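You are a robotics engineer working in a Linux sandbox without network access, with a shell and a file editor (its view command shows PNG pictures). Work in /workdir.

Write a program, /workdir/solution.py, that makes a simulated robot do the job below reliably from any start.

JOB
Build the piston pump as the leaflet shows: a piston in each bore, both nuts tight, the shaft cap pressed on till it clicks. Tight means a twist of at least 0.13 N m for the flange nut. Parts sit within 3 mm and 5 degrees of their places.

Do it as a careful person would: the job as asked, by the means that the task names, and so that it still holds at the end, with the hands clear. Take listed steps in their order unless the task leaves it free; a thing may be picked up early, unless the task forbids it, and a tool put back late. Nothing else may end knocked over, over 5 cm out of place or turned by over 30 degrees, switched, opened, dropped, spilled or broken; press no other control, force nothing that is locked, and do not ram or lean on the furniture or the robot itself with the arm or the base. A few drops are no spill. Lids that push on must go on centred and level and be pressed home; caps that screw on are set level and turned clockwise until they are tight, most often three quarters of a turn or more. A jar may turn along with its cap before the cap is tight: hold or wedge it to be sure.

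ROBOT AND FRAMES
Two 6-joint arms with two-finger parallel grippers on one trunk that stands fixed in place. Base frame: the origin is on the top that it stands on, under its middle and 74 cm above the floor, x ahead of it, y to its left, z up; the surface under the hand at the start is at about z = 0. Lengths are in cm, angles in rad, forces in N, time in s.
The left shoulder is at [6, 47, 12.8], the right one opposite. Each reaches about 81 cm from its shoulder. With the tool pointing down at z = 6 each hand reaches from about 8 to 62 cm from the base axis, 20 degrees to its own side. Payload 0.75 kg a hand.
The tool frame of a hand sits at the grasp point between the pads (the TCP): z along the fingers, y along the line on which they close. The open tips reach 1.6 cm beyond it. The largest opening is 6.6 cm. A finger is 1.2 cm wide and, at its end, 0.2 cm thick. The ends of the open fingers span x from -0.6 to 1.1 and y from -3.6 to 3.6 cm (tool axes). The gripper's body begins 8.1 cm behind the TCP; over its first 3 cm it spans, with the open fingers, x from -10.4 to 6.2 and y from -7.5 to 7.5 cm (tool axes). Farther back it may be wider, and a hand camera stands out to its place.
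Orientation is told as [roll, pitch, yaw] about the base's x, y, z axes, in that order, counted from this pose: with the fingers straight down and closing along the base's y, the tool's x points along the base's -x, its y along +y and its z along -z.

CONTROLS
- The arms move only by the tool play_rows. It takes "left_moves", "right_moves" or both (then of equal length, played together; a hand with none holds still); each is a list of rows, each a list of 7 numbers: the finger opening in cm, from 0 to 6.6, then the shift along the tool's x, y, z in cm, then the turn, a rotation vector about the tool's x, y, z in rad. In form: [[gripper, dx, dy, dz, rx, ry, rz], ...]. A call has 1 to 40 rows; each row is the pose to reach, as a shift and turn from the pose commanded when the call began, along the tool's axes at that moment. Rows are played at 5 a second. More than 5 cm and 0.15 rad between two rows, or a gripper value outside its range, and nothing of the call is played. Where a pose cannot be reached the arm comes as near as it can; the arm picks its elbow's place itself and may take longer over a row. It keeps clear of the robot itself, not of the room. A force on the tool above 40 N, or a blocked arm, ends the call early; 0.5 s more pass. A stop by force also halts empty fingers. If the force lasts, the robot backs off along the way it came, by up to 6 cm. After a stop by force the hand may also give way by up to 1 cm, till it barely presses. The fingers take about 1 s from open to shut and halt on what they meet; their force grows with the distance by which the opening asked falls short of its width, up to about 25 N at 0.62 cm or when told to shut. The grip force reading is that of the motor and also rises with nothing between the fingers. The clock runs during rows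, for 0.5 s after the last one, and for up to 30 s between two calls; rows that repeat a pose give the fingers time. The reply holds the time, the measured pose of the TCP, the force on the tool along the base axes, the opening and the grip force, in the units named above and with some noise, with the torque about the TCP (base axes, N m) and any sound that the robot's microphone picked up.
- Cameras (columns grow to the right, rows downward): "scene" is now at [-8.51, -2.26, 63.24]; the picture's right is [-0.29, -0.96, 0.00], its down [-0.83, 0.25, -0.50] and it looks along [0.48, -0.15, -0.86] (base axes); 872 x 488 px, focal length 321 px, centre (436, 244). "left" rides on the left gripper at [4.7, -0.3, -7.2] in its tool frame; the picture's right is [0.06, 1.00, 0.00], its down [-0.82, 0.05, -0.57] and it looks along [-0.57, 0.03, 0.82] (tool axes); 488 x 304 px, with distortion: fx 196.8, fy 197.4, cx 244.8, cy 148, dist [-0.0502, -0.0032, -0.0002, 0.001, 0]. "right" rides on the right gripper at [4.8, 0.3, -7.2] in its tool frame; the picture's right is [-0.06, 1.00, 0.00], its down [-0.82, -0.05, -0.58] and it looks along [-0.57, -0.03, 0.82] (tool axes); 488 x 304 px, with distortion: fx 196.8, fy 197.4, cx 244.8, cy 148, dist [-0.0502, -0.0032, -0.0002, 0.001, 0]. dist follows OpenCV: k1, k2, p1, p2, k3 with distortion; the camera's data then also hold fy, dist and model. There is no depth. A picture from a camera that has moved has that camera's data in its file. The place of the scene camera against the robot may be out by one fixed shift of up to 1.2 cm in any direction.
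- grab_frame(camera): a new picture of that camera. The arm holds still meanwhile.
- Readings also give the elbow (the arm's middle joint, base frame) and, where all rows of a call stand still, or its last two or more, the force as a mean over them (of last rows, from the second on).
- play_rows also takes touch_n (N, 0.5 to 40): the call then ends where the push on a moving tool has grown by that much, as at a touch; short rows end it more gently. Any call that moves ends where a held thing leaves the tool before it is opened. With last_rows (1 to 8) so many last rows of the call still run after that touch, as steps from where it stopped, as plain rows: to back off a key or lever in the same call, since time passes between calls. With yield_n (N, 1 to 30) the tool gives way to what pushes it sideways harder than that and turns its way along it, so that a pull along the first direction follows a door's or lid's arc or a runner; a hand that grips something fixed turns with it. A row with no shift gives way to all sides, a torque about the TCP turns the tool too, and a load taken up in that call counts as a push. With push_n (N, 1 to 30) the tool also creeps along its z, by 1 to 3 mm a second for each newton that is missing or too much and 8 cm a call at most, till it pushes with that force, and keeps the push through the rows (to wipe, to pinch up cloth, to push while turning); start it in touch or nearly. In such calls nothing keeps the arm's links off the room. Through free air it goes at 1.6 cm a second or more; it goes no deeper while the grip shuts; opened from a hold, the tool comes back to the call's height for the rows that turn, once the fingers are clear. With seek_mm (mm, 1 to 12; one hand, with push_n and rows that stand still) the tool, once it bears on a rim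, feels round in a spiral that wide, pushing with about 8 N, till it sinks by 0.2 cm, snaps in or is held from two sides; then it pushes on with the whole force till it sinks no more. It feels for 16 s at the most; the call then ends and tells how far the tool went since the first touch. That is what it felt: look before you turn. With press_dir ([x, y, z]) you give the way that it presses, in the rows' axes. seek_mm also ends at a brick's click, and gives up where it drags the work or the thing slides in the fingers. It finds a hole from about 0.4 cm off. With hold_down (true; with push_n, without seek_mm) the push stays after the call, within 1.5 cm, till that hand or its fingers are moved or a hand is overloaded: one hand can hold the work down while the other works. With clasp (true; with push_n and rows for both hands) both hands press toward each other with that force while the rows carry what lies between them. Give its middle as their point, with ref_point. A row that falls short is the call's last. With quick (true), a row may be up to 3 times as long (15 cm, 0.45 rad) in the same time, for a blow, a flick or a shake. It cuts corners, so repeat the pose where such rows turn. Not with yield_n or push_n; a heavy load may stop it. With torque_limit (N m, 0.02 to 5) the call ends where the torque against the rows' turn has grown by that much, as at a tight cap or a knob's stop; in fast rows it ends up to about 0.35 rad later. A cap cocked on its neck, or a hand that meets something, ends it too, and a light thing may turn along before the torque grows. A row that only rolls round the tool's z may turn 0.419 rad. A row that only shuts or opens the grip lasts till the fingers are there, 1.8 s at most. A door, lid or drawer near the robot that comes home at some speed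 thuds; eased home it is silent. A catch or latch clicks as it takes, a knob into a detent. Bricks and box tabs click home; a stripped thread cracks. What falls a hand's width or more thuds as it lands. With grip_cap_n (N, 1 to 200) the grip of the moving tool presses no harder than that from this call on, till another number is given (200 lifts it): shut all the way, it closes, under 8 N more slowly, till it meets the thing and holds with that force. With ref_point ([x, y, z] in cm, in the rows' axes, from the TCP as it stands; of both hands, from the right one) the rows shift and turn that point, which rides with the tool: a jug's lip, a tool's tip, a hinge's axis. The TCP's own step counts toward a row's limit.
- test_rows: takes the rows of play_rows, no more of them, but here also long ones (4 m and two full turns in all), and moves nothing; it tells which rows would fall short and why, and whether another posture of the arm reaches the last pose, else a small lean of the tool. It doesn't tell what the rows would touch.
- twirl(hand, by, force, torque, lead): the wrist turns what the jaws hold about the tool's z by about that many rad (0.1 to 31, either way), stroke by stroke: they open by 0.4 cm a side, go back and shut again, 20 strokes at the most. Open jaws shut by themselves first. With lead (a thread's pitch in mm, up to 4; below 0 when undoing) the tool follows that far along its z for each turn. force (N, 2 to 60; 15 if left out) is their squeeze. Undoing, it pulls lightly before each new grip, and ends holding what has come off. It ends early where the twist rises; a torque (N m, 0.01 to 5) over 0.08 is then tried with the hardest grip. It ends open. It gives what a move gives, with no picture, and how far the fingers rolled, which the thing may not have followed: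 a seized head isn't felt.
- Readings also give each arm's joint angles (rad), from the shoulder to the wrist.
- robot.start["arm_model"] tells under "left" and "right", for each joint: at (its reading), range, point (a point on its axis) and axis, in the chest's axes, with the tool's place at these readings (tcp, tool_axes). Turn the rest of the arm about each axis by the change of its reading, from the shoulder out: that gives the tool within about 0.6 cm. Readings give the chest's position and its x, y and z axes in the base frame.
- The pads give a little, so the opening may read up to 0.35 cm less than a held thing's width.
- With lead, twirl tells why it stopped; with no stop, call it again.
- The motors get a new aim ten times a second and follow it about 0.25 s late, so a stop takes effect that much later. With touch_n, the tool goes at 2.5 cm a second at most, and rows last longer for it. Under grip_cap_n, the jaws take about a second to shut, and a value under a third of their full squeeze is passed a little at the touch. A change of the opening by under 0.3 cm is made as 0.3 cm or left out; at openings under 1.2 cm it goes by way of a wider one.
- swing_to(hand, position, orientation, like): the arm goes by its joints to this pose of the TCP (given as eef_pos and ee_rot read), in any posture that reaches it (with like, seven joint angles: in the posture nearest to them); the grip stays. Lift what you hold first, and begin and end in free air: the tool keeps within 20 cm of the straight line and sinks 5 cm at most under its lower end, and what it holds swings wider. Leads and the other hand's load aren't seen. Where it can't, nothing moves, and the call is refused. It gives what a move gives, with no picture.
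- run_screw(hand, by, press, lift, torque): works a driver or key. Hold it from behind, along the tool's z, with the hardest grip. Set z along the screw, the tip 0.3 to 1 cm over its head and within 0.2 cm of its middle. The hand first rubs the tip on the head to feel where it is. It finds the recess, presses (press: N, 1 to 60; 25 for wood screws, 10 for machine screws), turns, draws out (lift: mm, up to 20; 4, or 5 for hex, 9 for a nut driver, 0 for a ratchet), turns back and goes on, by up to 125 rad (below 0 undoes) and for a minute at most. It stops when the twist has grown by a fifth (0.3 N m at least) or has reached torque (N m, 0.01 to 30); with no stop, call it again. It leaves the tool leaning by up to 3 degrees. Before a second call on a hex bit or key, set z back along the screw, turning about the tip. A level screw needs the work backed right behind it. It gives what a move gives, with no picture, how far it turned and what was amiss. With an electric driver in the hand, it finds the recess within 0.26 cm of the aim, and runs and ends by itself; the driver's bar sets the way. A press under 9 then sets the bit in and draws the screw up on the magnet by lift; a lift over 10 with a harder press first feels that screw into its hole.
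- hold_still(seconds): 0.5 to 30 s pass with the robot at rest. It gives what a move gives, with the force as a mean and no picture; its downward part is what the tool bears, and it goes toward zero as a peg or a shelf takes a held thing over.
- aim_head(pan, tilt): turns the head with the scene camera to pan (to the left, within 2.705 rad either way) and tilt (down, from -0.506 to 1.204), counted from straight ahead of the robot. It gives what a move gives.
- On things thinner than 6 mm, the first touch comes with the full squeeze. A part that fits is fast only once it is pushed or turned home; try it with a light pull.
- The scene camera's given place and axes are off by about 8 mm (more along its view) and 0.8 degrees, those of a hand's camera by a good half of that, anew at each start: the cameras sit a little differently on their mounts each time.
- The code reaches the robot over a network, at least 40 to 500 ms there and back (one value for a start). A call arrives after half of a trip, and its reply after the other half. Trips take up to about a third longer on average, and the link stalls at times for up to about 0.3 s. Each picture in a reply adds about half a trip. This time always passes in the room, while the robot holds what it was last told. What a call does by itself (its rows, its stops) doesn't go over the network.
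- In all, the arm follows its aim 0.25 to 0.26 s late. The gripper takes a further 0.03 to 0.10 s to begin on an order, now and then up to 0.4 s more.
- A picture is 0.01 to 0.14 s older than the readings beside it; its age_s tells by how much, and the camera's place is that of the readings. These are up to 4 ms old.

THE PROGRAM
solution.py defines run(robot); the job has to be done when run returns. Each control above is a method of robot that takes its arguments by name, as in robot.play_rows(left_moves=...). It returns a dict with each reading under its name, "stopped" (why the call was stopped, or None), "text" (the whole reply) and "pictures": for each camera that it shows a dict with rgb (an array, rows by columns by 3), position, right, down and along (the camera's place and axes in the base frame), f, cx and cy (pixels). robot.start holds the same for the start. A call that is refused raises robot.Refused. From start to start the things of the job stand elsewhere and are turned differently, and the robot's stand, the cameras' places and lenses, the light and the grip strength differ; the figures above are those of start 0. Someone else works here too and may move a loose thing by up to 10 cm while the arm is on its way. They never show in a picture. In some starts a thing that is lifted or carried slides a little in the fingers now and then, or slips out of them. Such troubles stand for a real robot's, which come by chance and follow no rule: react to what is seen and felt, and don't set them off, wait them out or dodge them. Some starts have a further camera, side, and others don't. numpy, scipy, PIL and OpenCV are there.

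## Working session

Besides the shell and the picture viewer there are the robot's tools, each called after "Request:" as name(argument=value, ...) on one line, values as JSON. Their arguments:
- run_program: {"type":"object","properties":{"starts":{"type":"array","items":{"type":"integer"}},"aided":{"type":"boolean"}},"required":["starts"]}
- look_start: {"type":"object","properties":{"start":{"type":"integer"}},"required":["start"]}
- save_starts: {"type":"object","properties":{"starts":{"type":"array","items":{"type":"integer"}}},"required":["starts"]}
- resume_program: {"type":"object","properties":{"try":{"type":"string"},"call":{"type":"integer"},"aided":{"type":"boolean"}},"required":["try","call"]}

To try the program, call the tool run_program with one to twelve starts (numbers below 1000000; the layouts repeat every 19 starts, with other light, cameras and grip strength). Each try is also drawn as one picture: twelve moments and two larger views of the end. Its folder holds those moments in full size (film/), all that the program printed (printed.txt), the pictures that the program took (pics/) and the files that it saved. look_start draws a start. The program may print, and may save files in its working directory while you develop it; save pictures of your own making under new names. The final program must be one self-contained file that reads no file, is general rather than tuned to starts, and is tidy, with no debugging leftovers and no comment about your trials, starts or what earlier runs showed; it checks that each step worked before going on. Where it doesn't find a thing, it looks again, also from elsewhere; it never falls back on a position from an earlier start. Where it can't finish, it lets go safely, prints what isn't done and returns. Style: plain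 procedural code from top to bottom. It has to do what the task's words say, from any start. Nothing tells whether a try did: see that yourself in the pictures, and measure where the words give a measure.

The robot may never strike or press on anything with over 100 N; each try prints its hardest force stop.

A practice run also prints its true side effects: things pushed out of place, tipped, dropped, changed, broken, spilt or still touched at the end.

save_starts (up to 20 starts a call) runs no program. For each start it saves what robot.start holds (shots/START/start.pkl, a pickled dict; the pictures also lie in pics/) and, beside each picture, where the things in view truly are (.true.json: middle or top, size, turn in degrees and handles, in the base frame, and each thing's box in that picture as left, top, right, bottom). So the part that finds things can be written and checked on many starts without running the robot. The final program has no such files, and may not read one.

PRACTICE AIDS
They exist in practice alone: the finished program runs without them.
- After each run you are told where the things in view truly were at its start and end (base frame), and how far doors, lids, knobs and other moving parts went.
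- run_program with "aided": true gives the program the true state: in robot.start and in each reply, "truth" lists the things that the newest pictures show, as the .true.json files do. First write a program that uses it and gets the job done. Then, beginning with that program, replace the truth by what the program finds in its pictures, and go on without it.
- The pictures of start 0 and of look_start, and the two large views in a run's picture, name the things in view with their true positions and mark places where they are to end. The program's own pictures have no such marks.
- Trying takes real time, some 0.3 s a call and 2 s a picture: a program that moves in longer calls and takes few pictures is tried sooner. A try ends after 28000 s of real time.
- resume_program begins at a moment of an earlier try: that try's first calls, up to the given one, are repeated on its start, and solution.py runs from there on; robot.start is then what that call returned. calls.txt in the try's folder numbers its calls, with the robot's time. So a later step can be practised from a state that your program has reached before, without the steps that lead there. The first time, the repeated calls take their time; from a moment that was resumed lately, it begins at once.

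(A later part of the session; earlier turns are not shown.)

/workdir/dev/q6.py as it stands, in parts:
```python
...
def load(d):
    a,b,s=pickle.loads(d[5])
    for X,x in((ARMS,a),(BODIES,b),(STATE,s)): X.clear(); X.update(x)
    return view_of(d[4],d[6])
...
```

```bash
cd /workdir/dev; cat src/h_special.py src/i_main.py; ls ../runs | tail -15; cat p22.py; cat ../runs/062_start1/trace.txt | head -120
```

```text
# ---------------------------------------------------------------- pistons, nuts and cap

STROKE = TURN / 6
DROP_PER_STROKE = 0.025
TIGHT = 0.21
ROLL = np.eye(6)[5]


def tops_of(names):
    return np.array([moved(pose_of(name), np.array([0, 0, part_of(name).height])) for name in names])


def check_seats(hand, seats, home=False):
    """Sees how high each of these parts stands in its seat."""
    view = look(hand)
    for name, seat in seats.items():
        if not find_on_seat(view, name, seat, home):
            raise Mishap(name)


def press(seats, beyond):
    """Presses one or two parts with the fingertips until they are home or this far beyond. Gives the height that is left:
    from above, touch tells that better than sight."""
    names = list(seats)
    seat, tops = seats[names[0]], tops_of(names)
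    home = seat_pose(seat)[2, 3] + part_of(names[0]).height
    middle, across = tops.mean(0), tops[-1] - tops[0]
    headings = np.arctan2(across[1], across[0]) + TURN / 4 + np.arange(0, TURN, TURN / (2 if len(names) == 2 else 16))
    opening = 2.3 if 'bearing' in seats else max(0.3, norm(across) - 0.25)
    hand, (tool, _) = easiest([[tool_pose((*middle[:2], z + 0.4), heading, tilt) @ frame(-TIP) for z in (middle[2], home)]
                               for heading in headings for tilt in TILTS], 3.2, opening, names)
    tips = TIP + (0.4 * (lean_of(tool @ POINTING_DOWN) > 0.1), 0, 0.1)

    def over(points, height):
        pose = tool.copy()
        pose[:3, 3] = (*points.mean(0)[:2], points[:, 2].max() + height) - tool[:3, :3] @ tips
        return pose
    ARMS[hand]['opening'] = opening
    travel(hand, over(tops, 3.4))
    check_seats(hand, seats)
    if not all(is_seated(name, seats[name]) for name in names):
        return np.inf
    use_trim(hand, 'press', kind_of(names[0]))
    doubt = max(0, tops[:, 2].max() - tops_of(names)[:, 2].max())
    dive(hand, over(tops_of(names), doubt + 1.3), tips)
    refit_round(look(hand), seat)
    line_up(hand, over(tops_of(names), doubt + 0.5), tips, 0.1)
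    homes = np.array(places_of(names)) if kind_of(names[0]) == 'piston' else tops_of(names)
    homes[:, 2] = home - beyond
    left = push_down(hand, over(homes, 0), tips, 4.2) - beyond
    slide(hand, raised(pose_of(hand), tops[:, 2].max() + 3.4 - moved(pose_of(hand), tips)[2]), 1.0)
    loosen_pump()
    check_seats(hand, seats, left < 0.5)
    return left


def press_in(seats, clicks=0):
    """Brings one or two push-fit parts into their seats and presses them home, with as many clicks as they should give."""
    clicks += STATE['clicks']
    for attempt in range(6):
        for name, seat in seats.items():
            install(name, seat)
        try:
            if press(seats, 0.6 * (STATE['clicks'] < clicks)) < 0.25 + 0.05 * attempt and STATE['clicks'] >= clicks:
                break
        except Mishap as mishap:
            recover(mishap.args[0])
    else:
        raise Stuck(f'the {name} does not go home')
    for name, seat in seats.items():
        place_body(name, seat.carrier, seat.pose, IN_PLACE * PLAY['shaft'])


def fit_pistons(numbers):
    """The loose retainer tips if one piston is pushed into it alone. So the first two are stood on opposite holes and
    pressed in together; they then hold the retainer for the others."""
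    release = 4.0 if len(numbers) == 2 else 1.8
    press_in({f'piston {number + 1}': Seat('barrel', upright(*polar(BORE_CIRCLE, number * TURN / 7), 1.1), 4.3, release)
              for number in numbers})


def is_tight(hand, end):
    """Turns on in small steps until the twist stays high, or the nut's corners begin to force the jaws apart."""
    arm, twists, width = ARMS[hand], [0, 0], part_of('nut').width
    while arm['command'][5] < end + 0.3:
        reply = send(hand, [arm['command'] + 0.03 * ROLL] * 2)
        twists.append(abs(np.dot(reply[hand + '_wrist_torque'], pose_of(hand)[:3, 2])))
        width = min(width, arm['width'])
        if min(twists[-3:]) > TIGHT or arm['width'] > width + 0.045:
            return np.mean(twists[-3:]) > 0.16
        if len(twists) > 6 and np.mean(twists[-4:]) < 0.09:
            break
    return False


def run_nut(name, hand, first, angle):
    """Screws the gripped nut down by rolling the wrist to and fro, and tells whether it got tight."""
    arm, tips = ARMS[hand], TIP * (0, 0, 1)
    lag = np.array([0, 0, -0.2])

    def stroke_start():
        q = motor_angles(hand, frame(lag) @ raised(pose_of('base') @ first, BODIES[name]['pose'][2, 3]))
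        return q + (leads(hand, q)[1] + arm['trim']['angles']) * (1 - ROLL)
    start = stroke_start()
    send(hand, [start + angle * ROLL])
    for _ in range(45):
        low = BODIES[name]['pose'][2, 3] < 5.4
        angles = np.linspace(angle, STROKE, 2 + int((STROKE - angle) / (0.1 if low else 0.22)))[1:]
        reply = send(hand, [start + turned * ROLL for turned in angles], torque_limit=0.13)
        if reply['stopped'] and is_tight(hand, start[5] + STROKE):
            return True
        if reply['stopped'] or abs(arm['width'] + 0.05 - part_of(name).width) > 0.2:
            return False
        BODIES[name]['pose'][2, 3] = max(5.2, BODIES[name]['pose'][2, 3] - DROP_PER_STROKE)
        lag = np.clip(lag + 0.4 * miss(hand, raised(pose_of('base') @ first, BODIES[name]['pose'][2, 3]), tips), -0.7, 0.7)
        end, start, angle = arm['command'], stroke_start(), 0
        send(hand, [end, start + STROKE * ROLL, start, start, start], [2.6] * 6)
    return False


def check_nut(hand, name):
    view = look(hand)
    refit_round(view, Seat('base', None, 0))
    loosen(name, (0.03, 0.03, 0.03, 0.005, 0.005, 0.25))
    if not track(view, name, (0.05, 0.05, 0.4, 0.02, 0.02, 0.2)):
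        raise Mishap(name)


def tighten(name, side):
    """The fingers have room for a sixth of a turn only, facing the housing and leaning a little away from it."""
    first = tool_pose((side * STUD, 0, 0.4), np.pi * (side > 0), 0.08) @ frame(-TIP * (0, 0, 1), (0, 0, -STROKE / 2))

    def above(height, angle):
        return raised(pose_of('base') @ first, BODIES[name]['pose'][2, 3] + height) @ upright(yaw=angle)
    hand, _ = easiest([[above(0, 0), above(0, STROKE)]], 4.0, 2.6, [name])
    ARMS[hand]['opening'] = 2.8
    travel(hand, above(4.0, STROKE / 2))
    check_nut(hand, name)
    angle = (-yaw_of(BODIES[name]['pose']) + 0.08) % STROKE - 0.08
    use_trim(hand, 'turn', name)
    dive(hand, above(1.8, angle), TIP)
    line_up(hand, above(0.05, angle), TIP, 0.12)
    set_grip(hand, 0)
    tight = run_nut(name, hand, first, angle)
    BODIES[name]['pose'] = upright(side * STUD, 0, BODIES[name]['pose'][2, 3], yaw_of(relative(hand, 'base')[0]) + STROKE / 2)
    let_go(hand, 2.8, 3.5)
    check_nut(hand, name)
    return tight and BODIES[name]['pose'][2, 3] < 5.6


def fit_nut(name, side):
    for _ in range(6):
        if not on_pump(name):
            install(name, Seat('base', upright(side * STUD, 0, 5.2), 1.8, 0.9))
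        try:
            if tighten(name, side):
                return
        except Mishap as mishap:
            recover(mishap.args[0])
    raise Stuck(f'{name} does not get tight')




# ---------------------------------------------------------------- the job

def nearer_stud():
    """The side of the base whose stud is nearer to the nuts."""
    return 1 if 'nut 1' not in BODIES or relative('nut 1', 'base')[0][0, 3] > 0 else -1


def fit_nuts():
    side = nearer_stud()
    fit_nut('nut 1', side)
    fit_nut('nut 2', -side)


STEPS = [
    ('valve plate', install, 'valve plate', Seat('base', upright(z=4.0), 1.6)),
    ('barrel', install, 'barrel', Seat('base', upright(z=4.6), 1.0)),
    ('collar', install, 'collar', Seat('barrel', upright(z=4.0), 1.0)),
    ('retainer', install, 'retainer', Seat('barrel', upright(z=4.9), 0.5)),
    *[(f'piston in bore {numbers[0] + 1}', fit_pistons, numbers) for numbers in ((0, 3), (5,), (1,), (4,), (6,), (2,))],
    ('shaft', press_in, {'shaft': Seat('barrel', upright(z=1.0), 4.4, 0.1)}),
    ('thrust plate', install, 'thrust plate', Seat('barrel', upright(z=5.85), 5.95)),
    ('bearing', press_in, {'bearing': Seat('barrel', upright(z=6.4), 5.4, 4.3)}),
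    ('housing', install, 'housing', Seat('base', upright(z=4.0), 7.0)),
    ('nuts', fit_nuts),
    ('cap', press_in, {'cap': Seat('barrel', upright(z=10.25), 1.55, 0.25)}, 1),
]


def clear_hands():
    """Sets down what is still held and takes both hands away from the work."""
    for arm in ARMS.values():
        if arm['held']:
            recover(arm['held'])
    if STATE['busy']:
        park(STATE['busy'])


def run(robot):
    begin(robot)
    done = 0
    try:
        look_round()
        for _, action, *arguments in STEPS:
            action(*arguments)
            done += 1
    except (Stuck, robot.Refused) as trouble:
        print(f'Stopped, because {trouble}. Not done:', ', '.join(step[0] for step in STEPS[done:]))
    try:
        clear_hands()
    except (Stuck, Mishap, robot.Refused) as trouble:
        print('The hands could not be cleared:', trouble)
060_start27
060_start37
061_start38
061_start40
061_start41
061_start42
061_start44
061_start45
061_start47
061_start48
061_start49
061_start50
061_start51
061_start52
062_start1
def main(robot):
    begin(robot); hand='right'; out=[]
    travel(hand, tool_pose(ARMS[hand]['shoulder']*(1,1,0)+(16,14,18),0.7))
    get_in_step(hand)
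    back=inv(links(hand,ARMS[hand]['command'])[0]); sh=ARMS[hand]['shoulder']*(1,1,0)
    first=True
    for bearing in (0.7,1.3):
      for tilt in (0,0.3,0.6) if bearing<1 else (0,):
        for spin in np.arange(-2.7,2.8,0.45):
            res=[]
            for r in (11,13,15,17,19,22):
                tool=tool_pose(sh+(*polar(r,bearing),3.0),bearing+spin,tilt)
                q=joints_for(hand,tool)
                if not in_range(q,0.03): res.append('-'); continue
                mid=links(hand,(q+ARMS[hand]['command'])/2)[0]
                rep=robot.test_rows(right_moves=[[2.8,*twist(back@p).tolist()] for p in (mid,raised(tool,6),tool)])
                t=rep['text']
                if first: _p(t); first=False
                body='body' in t
                gap=clearance(moved(tool,hull_points(2.8)),obstacles()[1:])
                res.append(('B' if body else 'x' if 'short' in t and 'row 3' in t else 'o')+'%.1f'%gap)
                out.append((bearing,tilt,spin,r,t))
            _p(bearing,tilt,'%.2f'%spin,' '.join(res))
    _pk.dump(out,open('keep.pkl','wb'))
  travel 2 right [ 22. -33.  18.] miss [ 0.04 -0.15  0.03] t 3.4
right hand would fall short: row 2, 3 (row 2: the arm would meet the robot's body; short by 4.2 cm and 0.942 rad; no clear posture reaches the last pose from here)
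0.7 0 -2.70 B-3.8 B-3.8 B-2.7 o-0.8 o1.0 o3.9
0.7 0 -2.25 B-3.4 B-1.7 B0.2 B2.2 o3.6 o4.0
0.7 0 -1.80 B-4.2 B-2.3 B-0.3 B1.7 o3.6 o4.0
0.7 0 -1.35 B-4.2 B-2.2 B-0.3 B1.6 o3.6 o4.0
0.7 0 -0.90 B-3.4 B-1.7 B0.2 B2.0 o3.8 o4.0
0.7 0 -0.45 B-2.8 B-0.8 B1.1 o3.0 o4.0 o4.0
0.7 0 0.00 B-2.8 B-0.9 o1.1 o3.0 o4.0 o4.0
0.7 0 0.45 B-2.8 B-0.9 B1.1 o3.1 o4.0 o4.0
0.7 0 0.90 B-3.4 B-1.7 B0.2 B2.1 o3.8 o4.0
0.7 0 1.35 B-4.1 B-2.3 B-0.3 B1.7 o3.7 o4.0
0.7 0 1.80 B-4.2 B-2.3 B-0.3 B1.6 o3.6 o4.0
0.7 0 2.25 B-3.4 B-1.6 B0.2 B2.1 o3.8 o4.0
0.7 0 2.70 B-3.8 B-3.8 B-2.6 o-0.9 o1.1 o4.0
0.7 0.3 -2.70 - - o-0.1 o1.9 o3.9 o4.0
0.7 0.3 -2.25 B-1.7 B-0.0 B1.4 o3.1 o4.0 o4.0
0.7 0.3 -1.80 B-3.6 B-1.7 B0.2 B2.2 o4.0 o4.0
0.7 0.3 -1.35 B-4.2 B-2.3 B-0.3 B1.6 o3.2 o4.0
0.7 0.3 -0.90 B-5.5 B-4.1 B-2.1 B-0.1 B1.9 o4.0
0.7 0.3 -0.45 B-4.1 B-2.6 B-0.9 B1.0 o2.9 o3.5
0.7 0.3 0.00 - B-3.4 B-1.5 B0.4 o2.4 o3.1
0.7 0.3 0.45 B-4.1 B-2.6 B-0.9 B1.0 o2.9 o3.5
0.7 0.3 0.90 B-5.5 B-4.1 B-2.1 B-0.1 B1.9 o4.0
0.7 0.3 1.35 B-4.2 B-2.2 B-0.4 B1.6 o3.2 o4.0
0.7 0.3 1.80 B-3.6 B-1.8 B0.2 B2.2 o4.0 o4.0
0.7 0.3 2.25 B-1.6 B-0.0 B1.5 o3.1 o4.0 o4.0
0.7 0.3 2.70 - - o-0.1 o1.8 o3.8 o4.0
0.7 0.6 -2.70 - - - - - -
0.7 0.6 -2.25 B-1.5 B0.3 B2.1 o4.0 o4.0 o4.0
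0.7 0.6 -1.80 B-1.9 B-0.2 B1.2 B2.8 o4.0 o4.0
0.7 0.6 -1.35 B-4.2 B-2.2 B-0.3 B1.4 o2.8 o3.6
0.7 0.6 -0.90 B-6.3 B-4.7 B-3.1 B-1.4 B0.6 o3.0
0.7 0.6 -0.45 - - - - B-0.2 o1.4
0.7 0.6 0.00 - - - - - -
0.7 0.6 0.45 - - - - B-0.1 o1.5
0.7 0.6 0.90 B-6.3 B-4.7 B-3.2 B-1.3 B0.5 o3.0
0.7 0.6 1.35 B-4.2 B-2.2 B-0.4 B1.4 B2.8 o3.7
0.7 0.6 1.80 B-1.8 B-0.3 B1.3 B2.8 o4.0 o4.0
0.7 0.6 2.25 B-1.5 B0.2 B2.1 o3.8 o4.0 o4.0
0.7 0.6 2.70 - - - - - -
1.3 0 -2.70 B-3.8 B-3.8 B-2.7 o-0.8 o1.1 o3.9
1.3 0 -2.25 B-3.4 B-1.7 B0.2 o2.2 o3.7 o4.0
1.3 0 -1.80 B-4.2 B-2.3 B-0.4 o1.6 o3.6 o4.0
1.3 0 -1.35 B-4.2 B-2.2 B-0.3 o1.6 o3.5 o4.0
1.3 0 -0.90 B-3.4 B-1.7 B0.2 o2.1 o3.8 o4.0
1.3 0 -0.45 B-2.8 B-0.8 B1.1 o3.0 o4.0 o4.0
1.3 0 0.00 B-2.8 B-0.9 o1.0 o3.0 o4.0 o4.0
1.3 0 0.45 B-2.8 B-0.9 B1.0 o3.0 o4.0 o4.0
1.3 0 0.90 B-3.4 B-1.7 B0.2 o2.1 o3.8 o4.0
1.3 0 1.35 B-4.1 B-2.3 B-0.4 B1.6 o3.6 o4.0
1.3 0 1.80 B-4.2 B-2.3 B-0.3 o1.6 o3.5 o4.0
1.3 0 2.25 B-3.4 B-1.6 B0.2 o2.1 o3.8 o4.0
1.3 0 2.70 B-3.8 o-3.8 o-2.6 o-0.9 o1.1 o4.0
!! END OK
== checkpoint end call 284 t 4.2 cpu 1
```

```bash
cd /workdir/dev; ls ../shots | head -50; cat lib.py | head -60; python3 - <<'E'
import pickle
out=pickle.load(open('../runs/062_start1/keep.pkl','rb'))
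for b,t,s,r,x in out:
    if t==0 and r in (15,17) and 'body' in x: print(b,t,round(s,2),r,x[28:170])
E
```

```text
0
1
10
11
12
13
14
15
16
17
18
2
3
4
5
6
7
8
9
import glob,pickle,types,sys,time,json
exec(compile(''.join(open(f).read() for f in sorted(glob.glob('/workdir/dev/src/*.py'))),'src','exec'))
np.set_printoptions(precision=3,suppress=True,linewidth=220)
def overlay(view,names,S=3,col=((255,0,255),(0,255,255),(0,255,0),(0,0,255),(255,255,0))):
    im=cv2.resize(np.clip(view['image'],0,255).astype(np.uint8),None,fx=S,fy=S,interpolation=cv2.INTER_CUBIC)[...,::-1].copy()
    for k,n in enumerate(names):
        e,_=visible_edges(view,n)
        for u in project(view,moved(inv(pose_of(view['camera']))@pose_of(n),e[:,:3])): cv2.circle(im,tuple(np.round(((u+.5)*S-.5)*16).astype(int).tolist()),int(5*S+2),col[k%len(col)],-1,cv2.LINE_AA,4)
    return im
def sheet(ims,cols,f):
    ims=ims+[0*ims[0]]*(-len(ims)%cols); cv2.imwrite(f,np.vstack([np.hstack(ims[k:k+cols]) for k in range(0,len(ims),cols)]))
def reset(start):
    ARMS.clear(); BODIES.clear(); STATE.clear(); begin(types.SimpleNamespace(start=start))
_S={}
def states(run):
    if run not in _S: _S.clear(); _S[run]=pickle.load(open('/workdir/runs/%s/states.pkl'%run,'rb'))
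    return _S[run]
def st(run,n):
    hand,chain,blob,pic=states(run)[n]; a,b,s=pickle.loads(blob)
    for D,d in((ARMS,a),(BODIES,b),(STATE,s)): D.clear(); D.update(d)
    STATE.setdefault('leads',[]); return view_of(hand,pic)
def crop(view,im,name,size=300,S=3,z=None):
    p=moved(inv(pose_of(view['camera']))@pose_of(name),np.array([0,0,part_of(name).height/2 if z is None else z])); u=(project(view,p)*S).astype(int)
    im=cv2.copyMakeBorder(im,size,size,size,size,0); u=np.clip(u,0,np.array(im.shape[1::-1])-2*size)+size
    return im[u[1]-size//2:u[1]+size//2,u[0]-size//2:u[0]+size//2].copy()
def label(im,t): cv2.putText(im,t,(3,14),0,0.45,(0,255,255),1); return im
def sup_overlay(view,name,pose,S=6,edges=None):
    e=visible_edges(view,name)[0] if edges is None else edges
    px,nm,_=linearised(view,e,pose); off,cl=nearest_edges(view,px,nm,1.5); w=cl*np.exp(-(off/0.9)**2)
    im=cv2.resize(np.clip(view['image']*1.25,0,255).astype(np.uint8),None,fx=S,fy=S,interpolation=cv2.INTER_CUBIC)[...,::-1].copy()
    for u,x in zip(px,w): cv2.circle(im,tuple(np.round(((u+.5)*S-.5)*16).astype(int).tolist()),30,(255*(1-x),255*x,255*(1-x)),-1,cv2.LINE_AA,4)
    return im
def ckload(run,tag):
    a,b,s=pickle.loads(pickle.load(open('/workdir/runs/%s/ck.pkl'%run,'rb'))[tag][1])
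    for D,d in((ARMS,a),(BODIES,b),(STATE,s)): D.clear(); D.update(d)
0.7 0 -2.7 15  row 3 (row 3: the arm would meet the robot's body; short by 0.6 cm and 0.0 rad; no clear posture reaches the last pose from here; it does wit
0.7 0 -2.25 15  row 3 (row 3: the arm would meet the robot's body; short by 5.4 cm and 0.0 rad; no clear posture reaches the last pose from here; it does wit
0.7 0 -2.25 17  row 3 (row 3: the arm would meet the robot's body; short by 2.1 cm and 0.0 rad; no clear posture reaches the last pose from here; it does wit
0.7 0 -1.8 15  row 2, 3 (row 2: the arm would meet the robot's body; short by 0.5 cm and 0.105 rad; no clear posture reaches the last pose from here)
0.7 0 -1.8 17  row 3 (row 3: the arm would meet the robot's body; short by 3.2 cm and 0.0 rad; no clear posture reaches the last pose from here; it does wit
0.7 0 -1.35 15  row 2, 3 (row 2: the arm would meet the robot's body; short by 0.6 cm and 0.105 rad; no clear posture reaches the last pose from here)
0.7 0 -1.35 17  row 3 (row 3: the arm would meet the robot's body; short by 3.1 cm and 0.0 rad; no clear posture reaches the last pose from here; it does wit
0.7 0 -0.9 15  row 3 (row 3: the arm would meet the robot's body; short by 6.0 cm and 0.017 rad; no clear posture reaches the last pose from here)
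0.7 0 -0.9 17  row 3 (row 3: the arm would meet the robot's body; short by 2.2 cm and 0.0 rad; no clear posture reaches the last pose from here; it does wit
0.7 0 -0.45 15  row 3 (row 3: the arm would meet the robot's body; short by 1.5 cm and 0.0 rad; no clear posture reaches the last pose from here; it does wit
0.7 0 0.45 15  row 3 (row 3: the arm would meet the robot's body; short by 1.0 cm and 0.0 rad; no clear posture reaches the last pose from here; it does wit
0.7 0 0.9 15  row 3 (row 3: the arm would meet the robot's body; short by 5.9 cm and 0.017 rad; no clear posture reaches the last pose from here)
0.7 0 0.9 17  row 3 (row 3: the arm would meet the robot's body; short by 1.7 cm and 0.0 rad; no clear posture reaches the last pose from here; it does wit
0.7 0 1.35 15  row 2, 3 (row 2: the arm would meet the robot's body; short by 0.6 cm and 0.105 rad; no clear posture reaches the last pose from here)
0.7 0 1.35 17  row 3 (row 3: the arm would meet the robot's body; short by 3.4 cm and 0.0 rad; no clear posture reaches the last pose from here; it does wit
0.7 0 1.8 15  row 2, 3 (row 2: the arm would meet the robot's body; short by 0.6 cm and 0.105 rad; no clear posture reaches the last pose from here)
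0.7 0 1.8 17  row 3 (row 3: the arm would meet the robot's body; short by 3.4 cm and 0.0 rad; no clear posture reaches the last pose from here; it does wit
0.7 0 2.25 15  row 3 (row 3: the arm would meet the robot's body; short by 5.9 cm and 0.0 rad; no clear posture reaches the last pose from here; it does wit
0.7 0 2.25 17  row 3 (row 3: the arm would meet the robot's body; short by 2.6 cm and 0.0 rad; no clear posture reaches the last pose from here; it does wit
0.7 0 2.7 15  row 3 (row 3: the arm would meet the robot's body; short by 1.7 cm and 0.0 rad; no clear posture reaches the last pose from here; it does wit
1.3 0 -2.7 15  row 3 (row 3: the arm would meet the robot's body; short by 1.6 cm and 0.0 rad; no clear posture reaches the last pose from here; it does wit
1.3 0 -2.25 15  row 3 (row 3: the arm would meet the robot's body; short by 4.4 cm and 0.0 rad; no clear posture reaches the last pose from here; it does wit
1.3 0 -1.8 15  row 3 (row 3: the arm would meet the robot's body; short by 4.4 cm and 0.0 rad; no clear posture reaches the last pose from here; it does wit
1.3 0 -1.35 15  row 3 (row 3: the arm would meet the robot's body; short by 4.5 cm and 0.0 rad; no clear posture reaches the last pose from here; it does wit
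1.3 0 -0.9 15  row 3 (row 3: the arm would meet the robot's body; short by 4.4 cm and 0.0 rad; no clear posture reaches the last pose from here; it does wit
1.3 0 -0.45 15  row 3 (row 3: the arm would meet the robot's body; short by 1.5 cm and 0.0 rad; no clear posture reaches the last pose from here; it does wit
1.3 0 0.45 15  row 3 (row 3: the arm would meet the robot's body; short by 1.7 cm and 0.0 rad; no clear posture reaches the last pose from here; it does wit
1.3 0 0.9 15  row 3 (row 3: the arm would meet the robot's body; short by 4.5 cm and 0.0 rad; no clear posture reaches the last pose from here; it does wit
1.3 0 1.35 15  row 3 (row 3: the arm would meet the robot's body; short by 4.3 cm and 0.0 rad; no clear posture reaches the last pose from here; it does wit
1.3 0 1.35 17  row 3 (row 3: the arm would meet the robot's body; short by 0.4 cm and 0.0 rad; another posture of the arm reaches the last pose)
1.3 0 1.8 15  row 3 (row 3: the arm would meet the robot's body; short by 4.3 cm and 0.0 rad; no clear posture reaches the last pose from here; it does wit
1.3 0 2.25 15  row 3 (row 3: the arm would meet the robot's body; short by 4.0 cm and 0.0 rad; no clear posture reaches the last pose from here; it does wit
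```

```bash
cd /workdir/dev; cat tr.sh; grep -n "body" ../runs/061_start52/trace.txt | head -20; grep -c "" ../runs/061_start52/trace.txt; for r in ../runs/06[01]_*; do echo $r $(grep -c "meet the robot" $r/trace.txt); done; cat mk.sh; cat pw.py; ls
```

```text
#!/bin/bash
# tr.sh run first last [nofit]: trace lines between call numbers
python3 - "$@" <<'P'
import sys,re
run,a,b=sys.argv[1],int(sys.argv[2]),int(sys.argv[3]); n=0
for l in open('/workdir/runs/%s/trace.txt'%run):
    m=re.match(r'\s*(look|dive|lower|travel|grip|pushed|S|STOPPED) (\d+)',l)
    if m: n=int(m[2])
    if a<=n<=b and not(len(sys.argv)>4 and re.match(r'\s*fit (%s)'%('.' if sys.argv[4]=='all' else sys.argv[4]),l)): print(re.sub(r' +',' ',l.rstrip())[:150])
P
1931
../runs/060_start19 0
../runs/060_start20 0
../runs/060_start22 0
../runs/060_start24 0
../runs/060_start25 0
../runs/060_start26 0
../runs/060_start27 0
../runs/060_start37 0
../runs/061_start38 0
../runs/061_start40 0
../runs/061_start41 0
../runs/061_start42 0
../runs/061_start44 0
../runs/061_start45 0
../runs/061_start47 0
../runs/061_start48 0
../runs/061_start49 0
../runs/061_start50 0
../runs/061_start51 0
../runs/061_start52 0
#!/bin/bash
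cd /workdir/dev; cat src/*.py harness.py "$@" > ../solution.py; python3 -m py_compile ../solution.py
def main(robot):
    whole(robot)
V0.pkl
V1.pkl
V2.pkl
V3.pkl
crop.py
d1.py
d10.py
d2.py
d3.py
d4.py
d5.py
d6.py
d7.py
d8.py
d9.py
dl.py
e1.py
e10.py
e11.py
e12.py
e13.py
e14.py
e15.py
e16.py
e17.py
e18.py
e19.py
e2.py
e20.py
e21.py
e22.py
e23.py
e24.py
e25.py
e26.py
e27.py
e28.py
e29.py
e3.py
e30.py
ed.py
f1.py
f2.py
g1.py
g2.py
g3.py
g4.py
g5.py
g6.py
h1.py
h2.py
harness.py
holds.py
ins.py
k1.py
k2.py
k3.py
k4.py
k5.py
kin.py
lib.py
mc.py
mk.sh
mont.py
o1.py
o2.py
o3.py
o4.py
o5.py
o6.py
o7.py
off.py
p.json
p1.py
p10.py
p11.py
p12.py
p13.py
p14.py
p15.py
p16.py
p17.py
p18.py
p19.py
p2.py
p20.py
p21.py
p22.py
p3.py
p4.py
p5.py
p6.py
p7.py
p8.py
p9.py
pd.py
pw.py
q1.py
q2.py
q3.py
q4.py
q5.py
q6.py
r1.py
r2.py
r3.py
r4.py
r5.py
r6.py
r7.py
r8.py
r9.py
redo.py
replay.py
res.py
rot.py
s1.py
s2.py
s3.py
s4.py
src
src_v1
src_v10
src_v2
src_v3
src_v4
src_v5
src_v6
src_v7
src_v8
src_v9
t1.py
t10.py
t11.py
t2.py
t20.py
t3.py
t4.py
t5.py
t6.py
tr.sh
und.py
x1.py
x2.py
x3.py
x4.py
xlib.py
```

```bash
cd /workdir/dev; cat harness.py; python3 - <<'E'
import json,glob,numpy as np
for s in range(19):
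    T={}
    for f in glob.glob(f'../shots/{s}/**/*.true.json',recursive=True):
        d=json.load(open(f))
        for t in (d if isinstance(d,list) else d.get('things',d)):
            T[t['name']]=t
    if s==0: print(list(T.values())[0]); print(list(T))
    r=[]
    for n,t in T.items():
        p=t.get('middle') or t.get('top') or t.get('position')
        r.append((round(min(np.hypot(p[0]-6,p[1]-47),np.hypot(p[0]-6,p[1]+47)),1),n))
    r.sort(); print(s,len(T),r[:4],r[-2:])
E
```

```text
# ---- dev harness
import pickle as _pk, time as _time, traceback as _tb, types as _ty
np.set_printoptions(precision=2,suppress=True,linewidth=220)
_LOG=[]; _OFFSET=[0]; _OUT=[]; _V=[1]; _VIEW=[]; _CK={}; _EV=[]
def _N(): return len(_LOG)-1+_OFFSET[0]
def _p(*a): _OUT.append(' '.join(str(x) for x in a))
def _ev(*a): _p('!!',*a); _EV.append('%d '%_N()+' '.join(str(x) for x in a))
def _wrap(robot):
    w=_ty.SimpleNamespace(start=robot.start,Refused=robot.Refused); _LOG.append(('start',{},robot.start))
    def mk(n):
        def f(**kw):
            _flush()
            try: r=getattr(robot,n)(**kw)
            except robot.Refused as e:
                _LOG.append((n,kw,str(e))); _ev('REFUSED',n,e); raise
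            _LOG.append((n,kw,r)); STATE['reply']=r if 't' in r else STATE.get('reply')
            if r.get('stopped'): (_p if 'torque' in r['stopped'] else _ev)('STOPPED',_N(),r['stopped'][:90])
            for l in r.get('text','').split('\n'):
                if n!='test_rows' and any(k in l for k in ('ound','heard','short','could not','click')): _ev('TEXT',l[:100])
            return r
        return f
    for n in('play_rows','test_rows','grab_frame','twirl','swing_to','hold_still','aim_head'): setattr(w,n,mk(n))
    return w
def _dump(): return _pk.dumps((ARMS,BODIES,{k:v for k,v in STATE.items() if k not in('robot','views','reply')}))
def _t(): return (STATE.get('reply') or {}).get('t')
def ck(tag):
    _CK[tag]=(_N(),_dump()); _p('== checkpoint',tag,'call',_N(),'t',_t(),'cpu %.0f'%_time.process_time())
def restore(robot,blob):
    a,b,s=_pk.loads(blob); ARMS.update(a); BODIES.update(b); STATE.update(s); STATE['robot']=robot
    for k,v in dict(clicks=0,leads=[],last_seen={},stock={n for n in BODIES if BODIES[n]['parent'] in RACKS}).items(): STATE.setdefault(k,v)
    for h,a in ARMS.items():
        a.setdefault('in step',True)
        q=joints_for(h,read_tool(robot.start,h))
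        if np.abs(q-a['q']).max()>0.012: _ev('DESYNC',h,q-a['q']); a['command']=a['command']+q-a['q']; a['q']=q; a['in step']=False
def _step(k,label,action):
    def w(*args):
        _p('STEP',k,label); STATE['label']=label
        try: action(*args)
        except Exception as e: _ev('FAIL',label,repr(e),[(f.name,f.lineno) for f in _tb.extract_tb(e.__traceback__) if f.name[0]!='_' and f.name not in('f','run','main','w')][-5:]); ck('fail'); raise
        ck('s%d'%k)
    return w
STEPS[:]=[(s[0],_step(k,s[0],s[1]),*s[2:]) for k,s in enumerate(STEPS)]
def steps(first=0,last=99):
    for label,action,*args in STEPS[first:last+1]: action(*args)
whole=run
def run(robot):
    try: main(_wrap(robot)); _ev('END OK')
    except Exception as e: _ev('EXC',STATE.get('label'),repr(e),[(f.name,f.lineno) for f in _tb.extract_tb(e.__traceback__) if f.name[0]!='_' and f.name not in('f','run','main','w')][-5:])
    finally:
        _flush(); ck('end'); _pk.dump(_LOG,open('log.pkl','wb')); _pk.dump(_CK,open('ck.pkl','wb')); open('trace.txt','w').write('\n'.join(_OUT)+'\n')
        print('\n'.join(e[:230] for e in _EV[-7:]))
def _debug():
    g=globals()
    def hook(name,after=None,before=None):
        fn=g[name]
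        def w(*a,**k):
            pre=before(*a,**k) if before else None
            r=fn(*a,**k)
            if after: after(r,pre,*a,**k)
            return r
        g[name]=w
    def rad(hand,goal,pt): return (about_z(bearing_from(hand,goal[:3,3])).T@-miss(hand,goal,pt)*10).round(1)
    def bf(f,p0,view,name,search=None):
        if 'pose' in f: _p('    fit %-12s %.2f/%.2f'%(name,f['merit'],f['share']),twist(inv(p0)@f['pose']))
        if _VIEW and _VIEW[0] is view: _VIEW[2].append(name)
    hook('best_fit',bf,lambda view,name,search=None:relative(name,view['camera'])[0])
    hook('dive',lambda r,_,hand,goal,pt,*a,**k:_p('    dive',_N(),rad(hand,goal,pt),'rot',(twist(goal@inv(pose_of(hand)))[3:]*1e3).round(0),'n',ARMS[hand]['trim']['dives'],'trim',(ARMS[hand]['trim']['angles']*1e3).round(0)))
    def lk(v,_,hand): _VIEW[:]=[v,_N(),[]]; _p('  look',_N(),hand)
    hook('look',lk)
    hook('set_grip',lambda r,_,hand,o:_p('  grip',_N(),o,'-> width',r[hand+'_width'],'force',r[hand+'_grasp_force']))
    hook('travel',lambda r,_,hand,tool:_p('  travel',_N(),hand,tool[:3,3],'miss',miss(hand,tool,TIP),'t',_t()))
    hook('lower',lambda r,_,hand,goal,s:_p('    lower',_N(),pose_of(hand)[:3,3],'lag',rad(hand,goal,TIP),r[hand+'_force']))
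    hook('push_down',lambda r,_,hand,goal,pt,o:_p('  pushed',_N(),'left %.2f'%r,rad(hand,goal,pt)))
    hook('take',None,lambda name,hand,grip:_p('TAKE',name,hand,'tilt %.2f'%np.arccos(-grip[2,2]),pose_of(name)[:3,3]))
    hook('put',lambda r,_,name,seat:_p('  rests',name,twist(off_seat(name,seat))),lambda name,seat:_p('PUT',name,seat.carrier,twist(seat.pose)))
    hook('check_hold',lambda r,_,name,*a:_p('  hold',r,twist(POINTING_DOWN@BODIES[name]['pose'])))
    hook('retainer_tilt',lambda r,_,name:_p('    tilt %.3f'%r))
    hook('press',lambda r,_,*a:_p('  pressed',r),lambda seats,b:_p('PRESS',list(seats)))
    hook('find_on_seat',lambda r,_,view,name,seat,*a:_p('  onseat',name,r,twist(off_seat(name,seat)) if r else ''))
    hook('evidence',lambda r,_,view:_p('    fit ev %.0f'%r))
    hook('look_at',None,lambda point,height,turn=0:_p('  LOOK AT',point,height,turn))
    hook('slide',lambda r,_,hand,goal,s=0:_p('    slide',_N(),pose_of(hand)[:3,3]))
    hook('check_nut',lambda r,_,hand,name:_p('  nut',twist(BODIES[name]['pose'])))
    hook('recover',None,lambda name:(_ev('MISHAP',name,[f.name for f in _tb.extract_tb(__import__('sys').exc_info()[2]) if f.name not in('w','f')][-3:],pose_of(name)[:3,3] if name in BODIES else ''),ck('mishap%d'%_N())))
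    hook('look_round',lambda *a:(_p('  SURVEY',[(n,twist(pose_of(n))[[0,1,5]]) for n in (*LANDMARKS,'leaflet') if n in BODIES]),ck('survey')))
    hook('lose',None,lambda name:_p('    fit LOSE',name))
    hook('find',lambda r,_,name,*a:_ev('FOUND',name,BODIES[name]['parent'],twist(pose_of(name))))
    hook('hand_over',None,lambda name,seat:_p('HAND OVER',name))
    hook('tighten',lambda r,_,*a:_p('  TIGHT',r))
    def sd(r,_,hand,cmds,openings=(),**o):
        import sys
        if sys._getframe(2).f_code.co_name in('run_nut','is_tight') and not len(openings): _p('    S',_N(),pose_of(hand)[:3,3],'q6 %.3f'%ARMS[hand]['q'][5],((ARMS[hand]['command']-ARMS[hand]['q'])*1000).round().astype(int),r[hand+'_wrist_torque'][2],r[hand+'_force'],r[hand+'_width'],r['t'])
    hook('send',sd)
def _flush():
    if _V and _VIEW:
        view,n,names=_VIEW; _VIEW.clear(); S=2
        im=cv2.resize(np.clip(view['image'],0,255).astype(np.uint8),None,fx=S,fy=S,interpolation=cv2.INTER_CUBIC)[...,::-1].copy()
        col=((255,0,255),(0,255,255),(0,255,0),(0,0,255),(255,255,0))
        for k,nm in enumerate(dict.fromkeys(names)):
            if nm not in BODIES: continue
            e,_=visible_edges(view,nm)
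            for u in project(view,moved(inv(pose_of(view['camera']))@pose_of(nm),e[:,:3])): cv2.circle(im,tuple(np.round(((u+.5)*S-.5)*16).astype(int).tolist()),12,col[k%5],-1,cv2.LINE_AA,4)
        cv2.imwrite('o%03d.jpg'%n,im,[1,88])
_debug()
{'name': 'valve plate', 'centre': [43.1, 32.2, 2.7], 'size': [5.8, 5.8, 0.6], 'yaw': -99.0, 'tilt': 0, 'foot_top_z': [2.4, 3.0], 'box': [227, 119, 252, 142]}
['valve plate', 'cylinder barrel', 'guide collar', 'retainer plate', 'piston', 'drive shaft', 'thrust plate', 'shaft bearing', 'pump housing', 'flange nut']Traceback (most recent call last):
  File "<stdin>", line 12, in <module>
TypeError: 'NoneType' object is not subscriptable
```

```bash
cd /workdir/dev; grep -n "!!\|^==\|reach" ../runs/061_start52/trace.txt | head -70
```

```text
134:!! FOUND shaft rack None [ 22.5  -40.48   0.     0.     0.    -0.96]
136:== checkpoint survey call 32 t 58.0 cpu 15
163:!! STOPPED 42 stopped in row 6 (left hand): the held thing left the tool; the commanded pose is now the 
164:!! MISHAP valve plate ['travel', 'follow', 'send'] [39.71 17.3  13.58]
165:== checkpoint mishap42 call 42 t 77.3 cpu 17
204:!! FOUND valve plate None [39.69 23.24  2.5   0.4   0.26 -1.07]
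263:== checkpoint s0 call 77 t 134.1 cpu 22
320:== checkpoint s1 call 99 t 170.7 cpu 24
382:== checkpoint s2 call 119 t 200.4 cpu 27
442:== checkpoint s3 call 139 t 237.9 cpu 29
618:== checkpoint s4 call 202 t 339.4 cpu 34
720:== checkpoint s5 call 239 t 405.7 cpu 38
822:== checkpoint s6 call 273 t 466.2 cpu 42
927:== checkpoint s7 call 311 t 534.1 cpu 46
1028:== checkpoint s8 call 346 t 587.3 cpu 49
1129:== checkpoint s9 call 383 t 654.4 cpu 54
1231:== checkpoint s10 call 413 t 699.6 cpu 58
1326:== checkpoint s11 call 451 t 760.0 cpu 62
1433:== checkpoint s12 call 493 t 831.2 cpu 66
1501:== checkpoint s13 call 523 t 878.1 cpu 69
1511:!! TEXT right hand out of reach, approached as far as the arm can: row 4 (row 4: the arm would meet the robo
1513:!! TEXT right hand out of reach, approached as far as the arm can: row 5 (row 5: the arm would meet the robo
1521:!! TEXT right hand out of reach, approached as far as the arm can: row 6 (row 6: the arm would meet the robo
1523:!! TEXT right hand out of reach, approached as far as the arm can: row 10 (row 10: the arm would meet the ro
1531:!! MISHAP nut 1 ['install', 'carry', 'take'] [ 17.31 -37.53   1.25]
1532:== checkpoint mishap536 call 536 t 908.6 cpu 70
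1538:!! TEXT right hand out of reach, approached as far as the arm can: row 1 (row 1: joint 5 at its end (1 is at
1553:!! FOUND nut 1 shaft rack [ 17.22 -37.61   1.2   -0.     0.    -0.98]
1562:!! TEXT right hand out of reach, approached as far as the arm can: row 5 (row 5: the arm would meet the robo
1570:!! TEXT right hand out of reach, approached as far as the arm can: row 9 (row 9: the arm would meet the robo
1579:!! MISHAP nut 1 ['install', 'carry', 'take'] [ 17.27 -37.57   1.2 ]
1580:== checkpoint mishap555 call 555 t 952.0 cpu 73
1585:!! TEXT right hand out of reach, approached as far as the arm can: row 1 (row 1: joint 5 at its end (1 is at
1595:!! FOUND nut 1 shaft rack [ 17.32 -37.6    1.19  -0.     0.    -0.98]
1604:!! TEXT right hand out of reach, approached as far as the arm can: row 4 (row 4: the arm would meet the robo
1606:!! TEXT right hand out of reach, approached as far as the arm can: row 1 (row 1: the arm would meet the robo
1614:!! TEXT right hand out of reach, approached as far as the arm can: row 8 (row 8: the arm would meet the robo
1623:!! MISHAP nut 1 ['install', 'carry', 'take'] [ 17.35 -37.59   1.21]
1624:== checkpoint mishap575 call 575 t 994.3 cpu 75
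1629:!! TEXT right hand out of reach, approached as far as the arm can: row 2 (row 2: joint 5 at its end (1 is at
1639:!! FOUND nut 1 shaft rack [ 17.37 -37.6    1.18  -0.     0.    -0.98]
1648:!! TEXT right hand out of reach, approached as far as the arm can: row 4 (row 4: the arm would meet the robo
1650:!! TEXT right hand out of reach, approached as far as the arm can: row 2 (row 2: the arm would meet the robo
1658:!! TEXT right hand out of reach, approached as far as the arm can: row 8 (row 8: the arm would meet the robo
1667:!! MISHAP nut 1 ['install', 'carry', 'take'] [ 17.4  -37.6    1.21]
1668:== checkpoint mishap595 call 595 t 1037.3 cpu 77
1673:!! TEXT right hand out of reach, approached as far as the arm can: row 2 (row 2: joint 5 at its end (1 is at
1683:!! FOUND nut 1 shaft rack [ 17.44 -37.62   1.18  -0.     0.    -1.  ]
1692:!! TEXT right hand out of reach, approached as far as the arm can: row 9 (row 9: the arm would meet the robo
1700:!! TEXT right hand out of reach, approached as far as the arm can: row 6 (row 6: the arm would meet the robo
1709:!! MISHAP nut 1 ['install', 'carry', 'take'] [ 17.46 -37.62   1.19]
1710:== checkpoint mishap614 call 614 t 1071.5 cpu 79
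1715:!! TEXT right hand out of reach, approached as far as the arm can: row 2 (row 2: joint 5 at its end (1 is at
1725:!! FOUND nut 1 shaft rack [ 17.48 -37.63   1.18  -0.    -0.    -1.  ]
1734:!! TEXT right hand out of reach, approached as far as the arm can: row 9 (row 9: the arm would meet the robo
1742:!! TEXT right hand out of reach, approached as far as the arm can: row 5 (row 5: the arm would meet the robo
1751:!! MISHAP nut 1 ['install', 'carry', 'take'] [ 17.49 -37.62   1.19]
1752:== checkpoint mishap633 call 633 t 1102.2 cpu 81
1757:!! TEXT right hand out of reach, approached as far as the arm can: row 2 (row 2: joint 5 at its end (1 is at
1767:!! FOUND nut 1 shaft rack [ 17.5  -37.64   1.17  -0.    -0.    -0.99]
1776:!! TEXT right hand out of reach, approached as far as the arm can: row 10 (row 10: the arm would meet the ro
1784:!! TEXT right hand out of reach, approached as far as the arm can: row 6 (row 6: the arm would meet the robo
1793:!! MISHAP nut 1 ['install', 'carry', 'take'] [ 17.51 -37.62   1.19]
1794:== checkpoint mishap652 call 652 t 1132.7 cpu 83
1799:!! TEXT right hand out of reach, approached as far as the arm can: row 2 (row 2: joint 5 at its end (1 is at
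1809:!! FOUND nut 1 shaft rack [ 17.53 -37.64   1.17  -0.     0.    -1.  ]
1818:!! TEXT right hand out of reach, approached as far as the arm can: row 10 (row 10: the arm would meet the ro
1826:!! TEXT right hand out of reach, approached as far as the arm can: row 5 (row 5: the arm would meet the robo
1835:!! MISHAP nut 1 ['install', 'carry', 'take'] [ 17.54 -37.64   1.19]
1836:== checkpoint mishap671 call 671 t 1164.0 cpu 85
```

```bash
cd /workdir/dev; python3 - <<'E'
import json,glob,numpy as np
for s in range(19):
    T={}
    for f in glob.glob(f'../shots/{s}/**/*.true.json',recursive=True):
        d=json.load(open(f))
        for t in (d if isinstance(d,list) else d.get('things',d)):
            if 'centre' in t: T[t['name'],tuple(t['centre'])]=t
    r=[]
    for (n,p),t in T.items():
        r.append((round(float(min(np.hypot(p[0]-6,p[1]-47),np.hypot(p[0]-6,p[1]+47))),1),n,p[:2]))
    r.sort(); print(s,len(T),r[:3],r[-1:])
E
./tr.sh 061_start52 523 540 all; grep -n "reach" ../runs/061_start51/trace.txt | head -5;  grep -n "SURVEY" ../runs/061_start5[12]/trace.txt | cut -c1-400
```

```text
0 16 [(20.1, 'drive shaft', (19.2, -31.8)), (20.3, 'piston', (5.6, 26.7)), (23.5, 'piston', (8.9, 23.7))] [(46.8, 'thrust plate', (40.5, 15.4))]
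1 12 [(19.1, 'drive shaft', (20.3, -34.3)), (24.2, 'shaft holder', (21.6, -28.5)), (24.5, 'shaft bearing', (23.3, -29.6))] [(66.5, 'leaflet', (63.9, 14.2))]
2 14 [(16.4, 'shaft cap', (13.7, -32.5)), (18.0, 'drive shaft', (18.5, -34.0)), (21.1, 'flange nut', (14.3, -27.6))] [(48.5, 'thrust plate', (37.3, 9.9))]
3 15 [(16.3, 'flange nut', (20.4, -39.4)), (16.8, 'shaft cap', (22.5, -43.9)), (17.0, 'flange nut', (18.1, -35.0))] [(72.2, 'leaflet', (64.4, -4.6))]
4 16 [(17.3, 'valve plate', (1.6, -30.3)), (19.8, 'piston', (19.3, -32.3)), (21.6, 'pump housing', (1.4, 25.9))] [(45.1, 'cylinder barrel', (33.0, 10.9))]
5 14 [(24.1, 'piston holder', (9.7, 23.2)), (24.8, 'drive shaft', (18.2, -25.4)), (27.1, 'shaft cap', (15.0, -21.4))] [(51.0, 'thrust plate', (45.4, 14.6))]
6 16 [(23.1, 'valve plate', (29.0, -44.7)), (24.6, 'retainer plate', (28.1, -36.2)), (28.6, 'thrust plate', (27.2, -27.8))] [(71.8, 'cylinder barrel', (61.4, 1.3))]
7 16 [(16.1, 'drive shaft', (9.7, -31.3)), (21.5, 'shaft bearing', (12.2, -26.4)), (22.7, 'piston', (7.3, 24.3))] [(56.7, 'thrust plate', (45.4, 6.2))]
8 13 [(15.1, 'shaft cap', (11.4, -32.9)), (16.7, 'drive shaft', (16.4, -33.9)), (20.4, 'shaft holder', (14.3, -28.4))] [(47.8, 'thrust plate', (42.3, 15.9))]
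9 16 [(19.2, 'drive shaft', (16.1, -30.7)), (21.9, 'shaft bearing', (13.0, -26.2)), (23.0, 'flange nut', (6.1, -24.0))] [(59.2, 'thrust plate', (45.0, 2.5))]
10 16 [(19.4, 'drive shaft', (18.8, -32.4)), (24.6, 'shaft bearing', (20.4, -27.1)), (24.8, 'piston', (18.2, 25.4))] [(49.2, 'thrust plate', (44.9, 16.9))]
11 16 [(23.0, 'drive shaft', (26.7, -36.9)), (25.7, 'cylinder barrel', (13.6, -22.4)), (26.4, 'shaft bearing', (27.4, -31.5))] [(56.1, 'thrust plate', (44.9, 6.6))]
12 16 [(15.5, 'drive shaft', (19.4, -39.2)), (20.6, 'shaft bearing', (22.6, -34.8)), (23.6, 'piston', (14.4, 24.9))] [(57.3, 'thrust plate', (48.2, 8.3))]
13 16 [(17.2, 'drive shaft', (16.6, -33.4)), (21.6, 'shaft bearing', (16.0, -27.9)), (26.5, 'guide collar', (15.9, -22.4))] [(60.2, 'thrust plate', (46.0, 2.0))]
14 15 [(13.7, 'flange nut', (16.0, -37.6)), (13.7, 'flange nut', (18.7, -41.8)), (15.4, 'shaft cap', (21.4, -46.0))] [(66.7, 'leaflet', (65.2, -16.2))]
15 16 [(15.4, 'shaft cap', (20.2, -41.0)), (18.3, 'flange nut', (20.6, -36.0)), (19.8, 'drive shaft', (25.2, -42.2))] [(69.8, 'leaflet', (65.6, -10.6))]
16 16 [(25.2, 'drive shaft', (28.2, -35.0)), (26.9, 'flange nut', (21.5, -25.0)), (27.3, 'cylinder barrel', (12.6, -20.5))] [(52.7, 'thrust plate', (46.6, 13.4))]
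17 16 [(17.8, 'drive shaft', (12.2, -30.3)), (23.1, 'shaft bearing', (12.7, -24.9)), (26.2, 'piston', (12.7, 21.7))] [(54.4, 'thrust plate', (42.6, 6.8))]
18 16 [(16.3, 'shaft cap', (10.7, 31.4)), (16.5, 'drive shaft', (5.6, 30.5)), (21.6, 'shaft bearing', (7.9, 25.5))] [(57.7, 'piston', (45.5, -4.9))]
 travel 524 right [ 18.52 -38.14 14.13] miss [-0.14 -0.01 -0.19] t 885.1
 look 525 right
!! TEXT right hand out of reach, approached as far as the arm can: row 4 (row 4: the arm would meet the robo
 travel 526 right [ 17.44 -37.6 7.63] miss [-0.43 -0.04 -1.03] t 886.9
!! TEXT right hand out of reach, approached as far as the arm can: row 5 (row 5: the arm would meet the robo
 dive 527 [ 2.3 -3.8 31.8] rot [-13. -23. -2.] n 3 trim [ 8. 25. 28. 6. -30. -7.]
 look 528 right
!! TEXT right hand out of reach, approached as far as the arm can: row 6 (row 6: the arm would meet the robo
 dive 529 [ 1.7 -3.2 52.4] rot [-32. -61. -6.] n 4 trim [ 26. 30. 30. 8. -30. -11.]
!! TEXT right hand out of reach, approached as far as the arm can: row 10 (row 10: the arm would meet the ro
 dive 530 [ 1.2 1. 56.7] rot [-41. -87. -25.] n 5 trim [ 30. 30. 30. 7. -30. -12.]
 dive 531 [ 0.4 0.8 58.1] rot [-42. -90. -30.] n 6 trim [ 30. 30. 30. 6. -30. -12.]
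 dive 532 [ 0.2 1.1 59. ] rot [-42. -92. -33.] n 7 trim [ 30. 30. 30. 5. -30. -12.]
 dive 533 [ 1.4 0.3 58.5] rot [-44. -89. -35.] n 8 trim [ 30. 30. 30. 5. -30. -10.]
 dive 534 [ 0.7 0.4 59. ] rot [-42. -91. -32.] n 9 trim [ 30. 30. 30. 4. -30. -9.]
 dive 535 [-0.1 0.3 59.4] rot [-40. -97. -35.] n 10 trim [ 30. 30. 30. 5. -30. -9.]
 grip 536 0 -> width 0.0 force 25.6
!! MISHAP nut 1 ['install', 'carry', 'take'] [ 17.31 -37.53 1.25]
== checkpoint mishap536 call 536 t 908.6 cpu 70
 grip 537 1.2 -> width 1.2 force 0.1
 slide 538 [ 19.69 -38.34 19.97]
 LOOK AT [ 17.31 -37.53 0. ] 24 0
!! TEXT right hand out of reach, approached as far as the arm can: row 1 (row 1: joint 5 at its end (1 is at
 slide 540 [ 14.27 -45.3 33.07]
1741:!! TEXT right hand out of reach, approached as far as the arm can: row 6 (row 6: the arm would meet the robo
1744:!! TEXT right hand out of reach, approached as far as the arm can: row 8 (row 8: the arm would meet the robo
1746:!! TEXT right hand out of reach, approached as far as the arm can: row 8 (row 8: the arm would meet the robo
../runs/061_start51/trace.txt:95:  SURVEY [('base', array([28.7 , -5.52, -1.58])), ('plate rack', array([44.62,  9.6 , -1.37])), ('piston rack', array([27.81, 15.42, -1.82])), ('shaft rack', array([ 13.82, -28.43,  -1.52])), ('barrel', array([ 15.85, -10.46,   0.03])), ('housing', array([ 39.66, -19.84,   1.76])), ('leaflet', array([ 54.31, -16.07,  -1.65]))]
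../runs/061_start52/trace.txt:135:  SURVEY [('base', array([29.38, -4.55, -1.56])), ('plate rack', array([43.18, 16.61, -1.14])), ('piston rack', array([13.31, 18.3 , -2.14])), ('shaft rack', array([ 22.5 , -40.48,  -0.96])), ('barrel', array([ 22.59, -19.33,  -0.03])), ('housing', array([ 38.54, -25.55,   1.75])), ('leaflet', array([ 56.79, -14.22,  -1.7 ]))]
```

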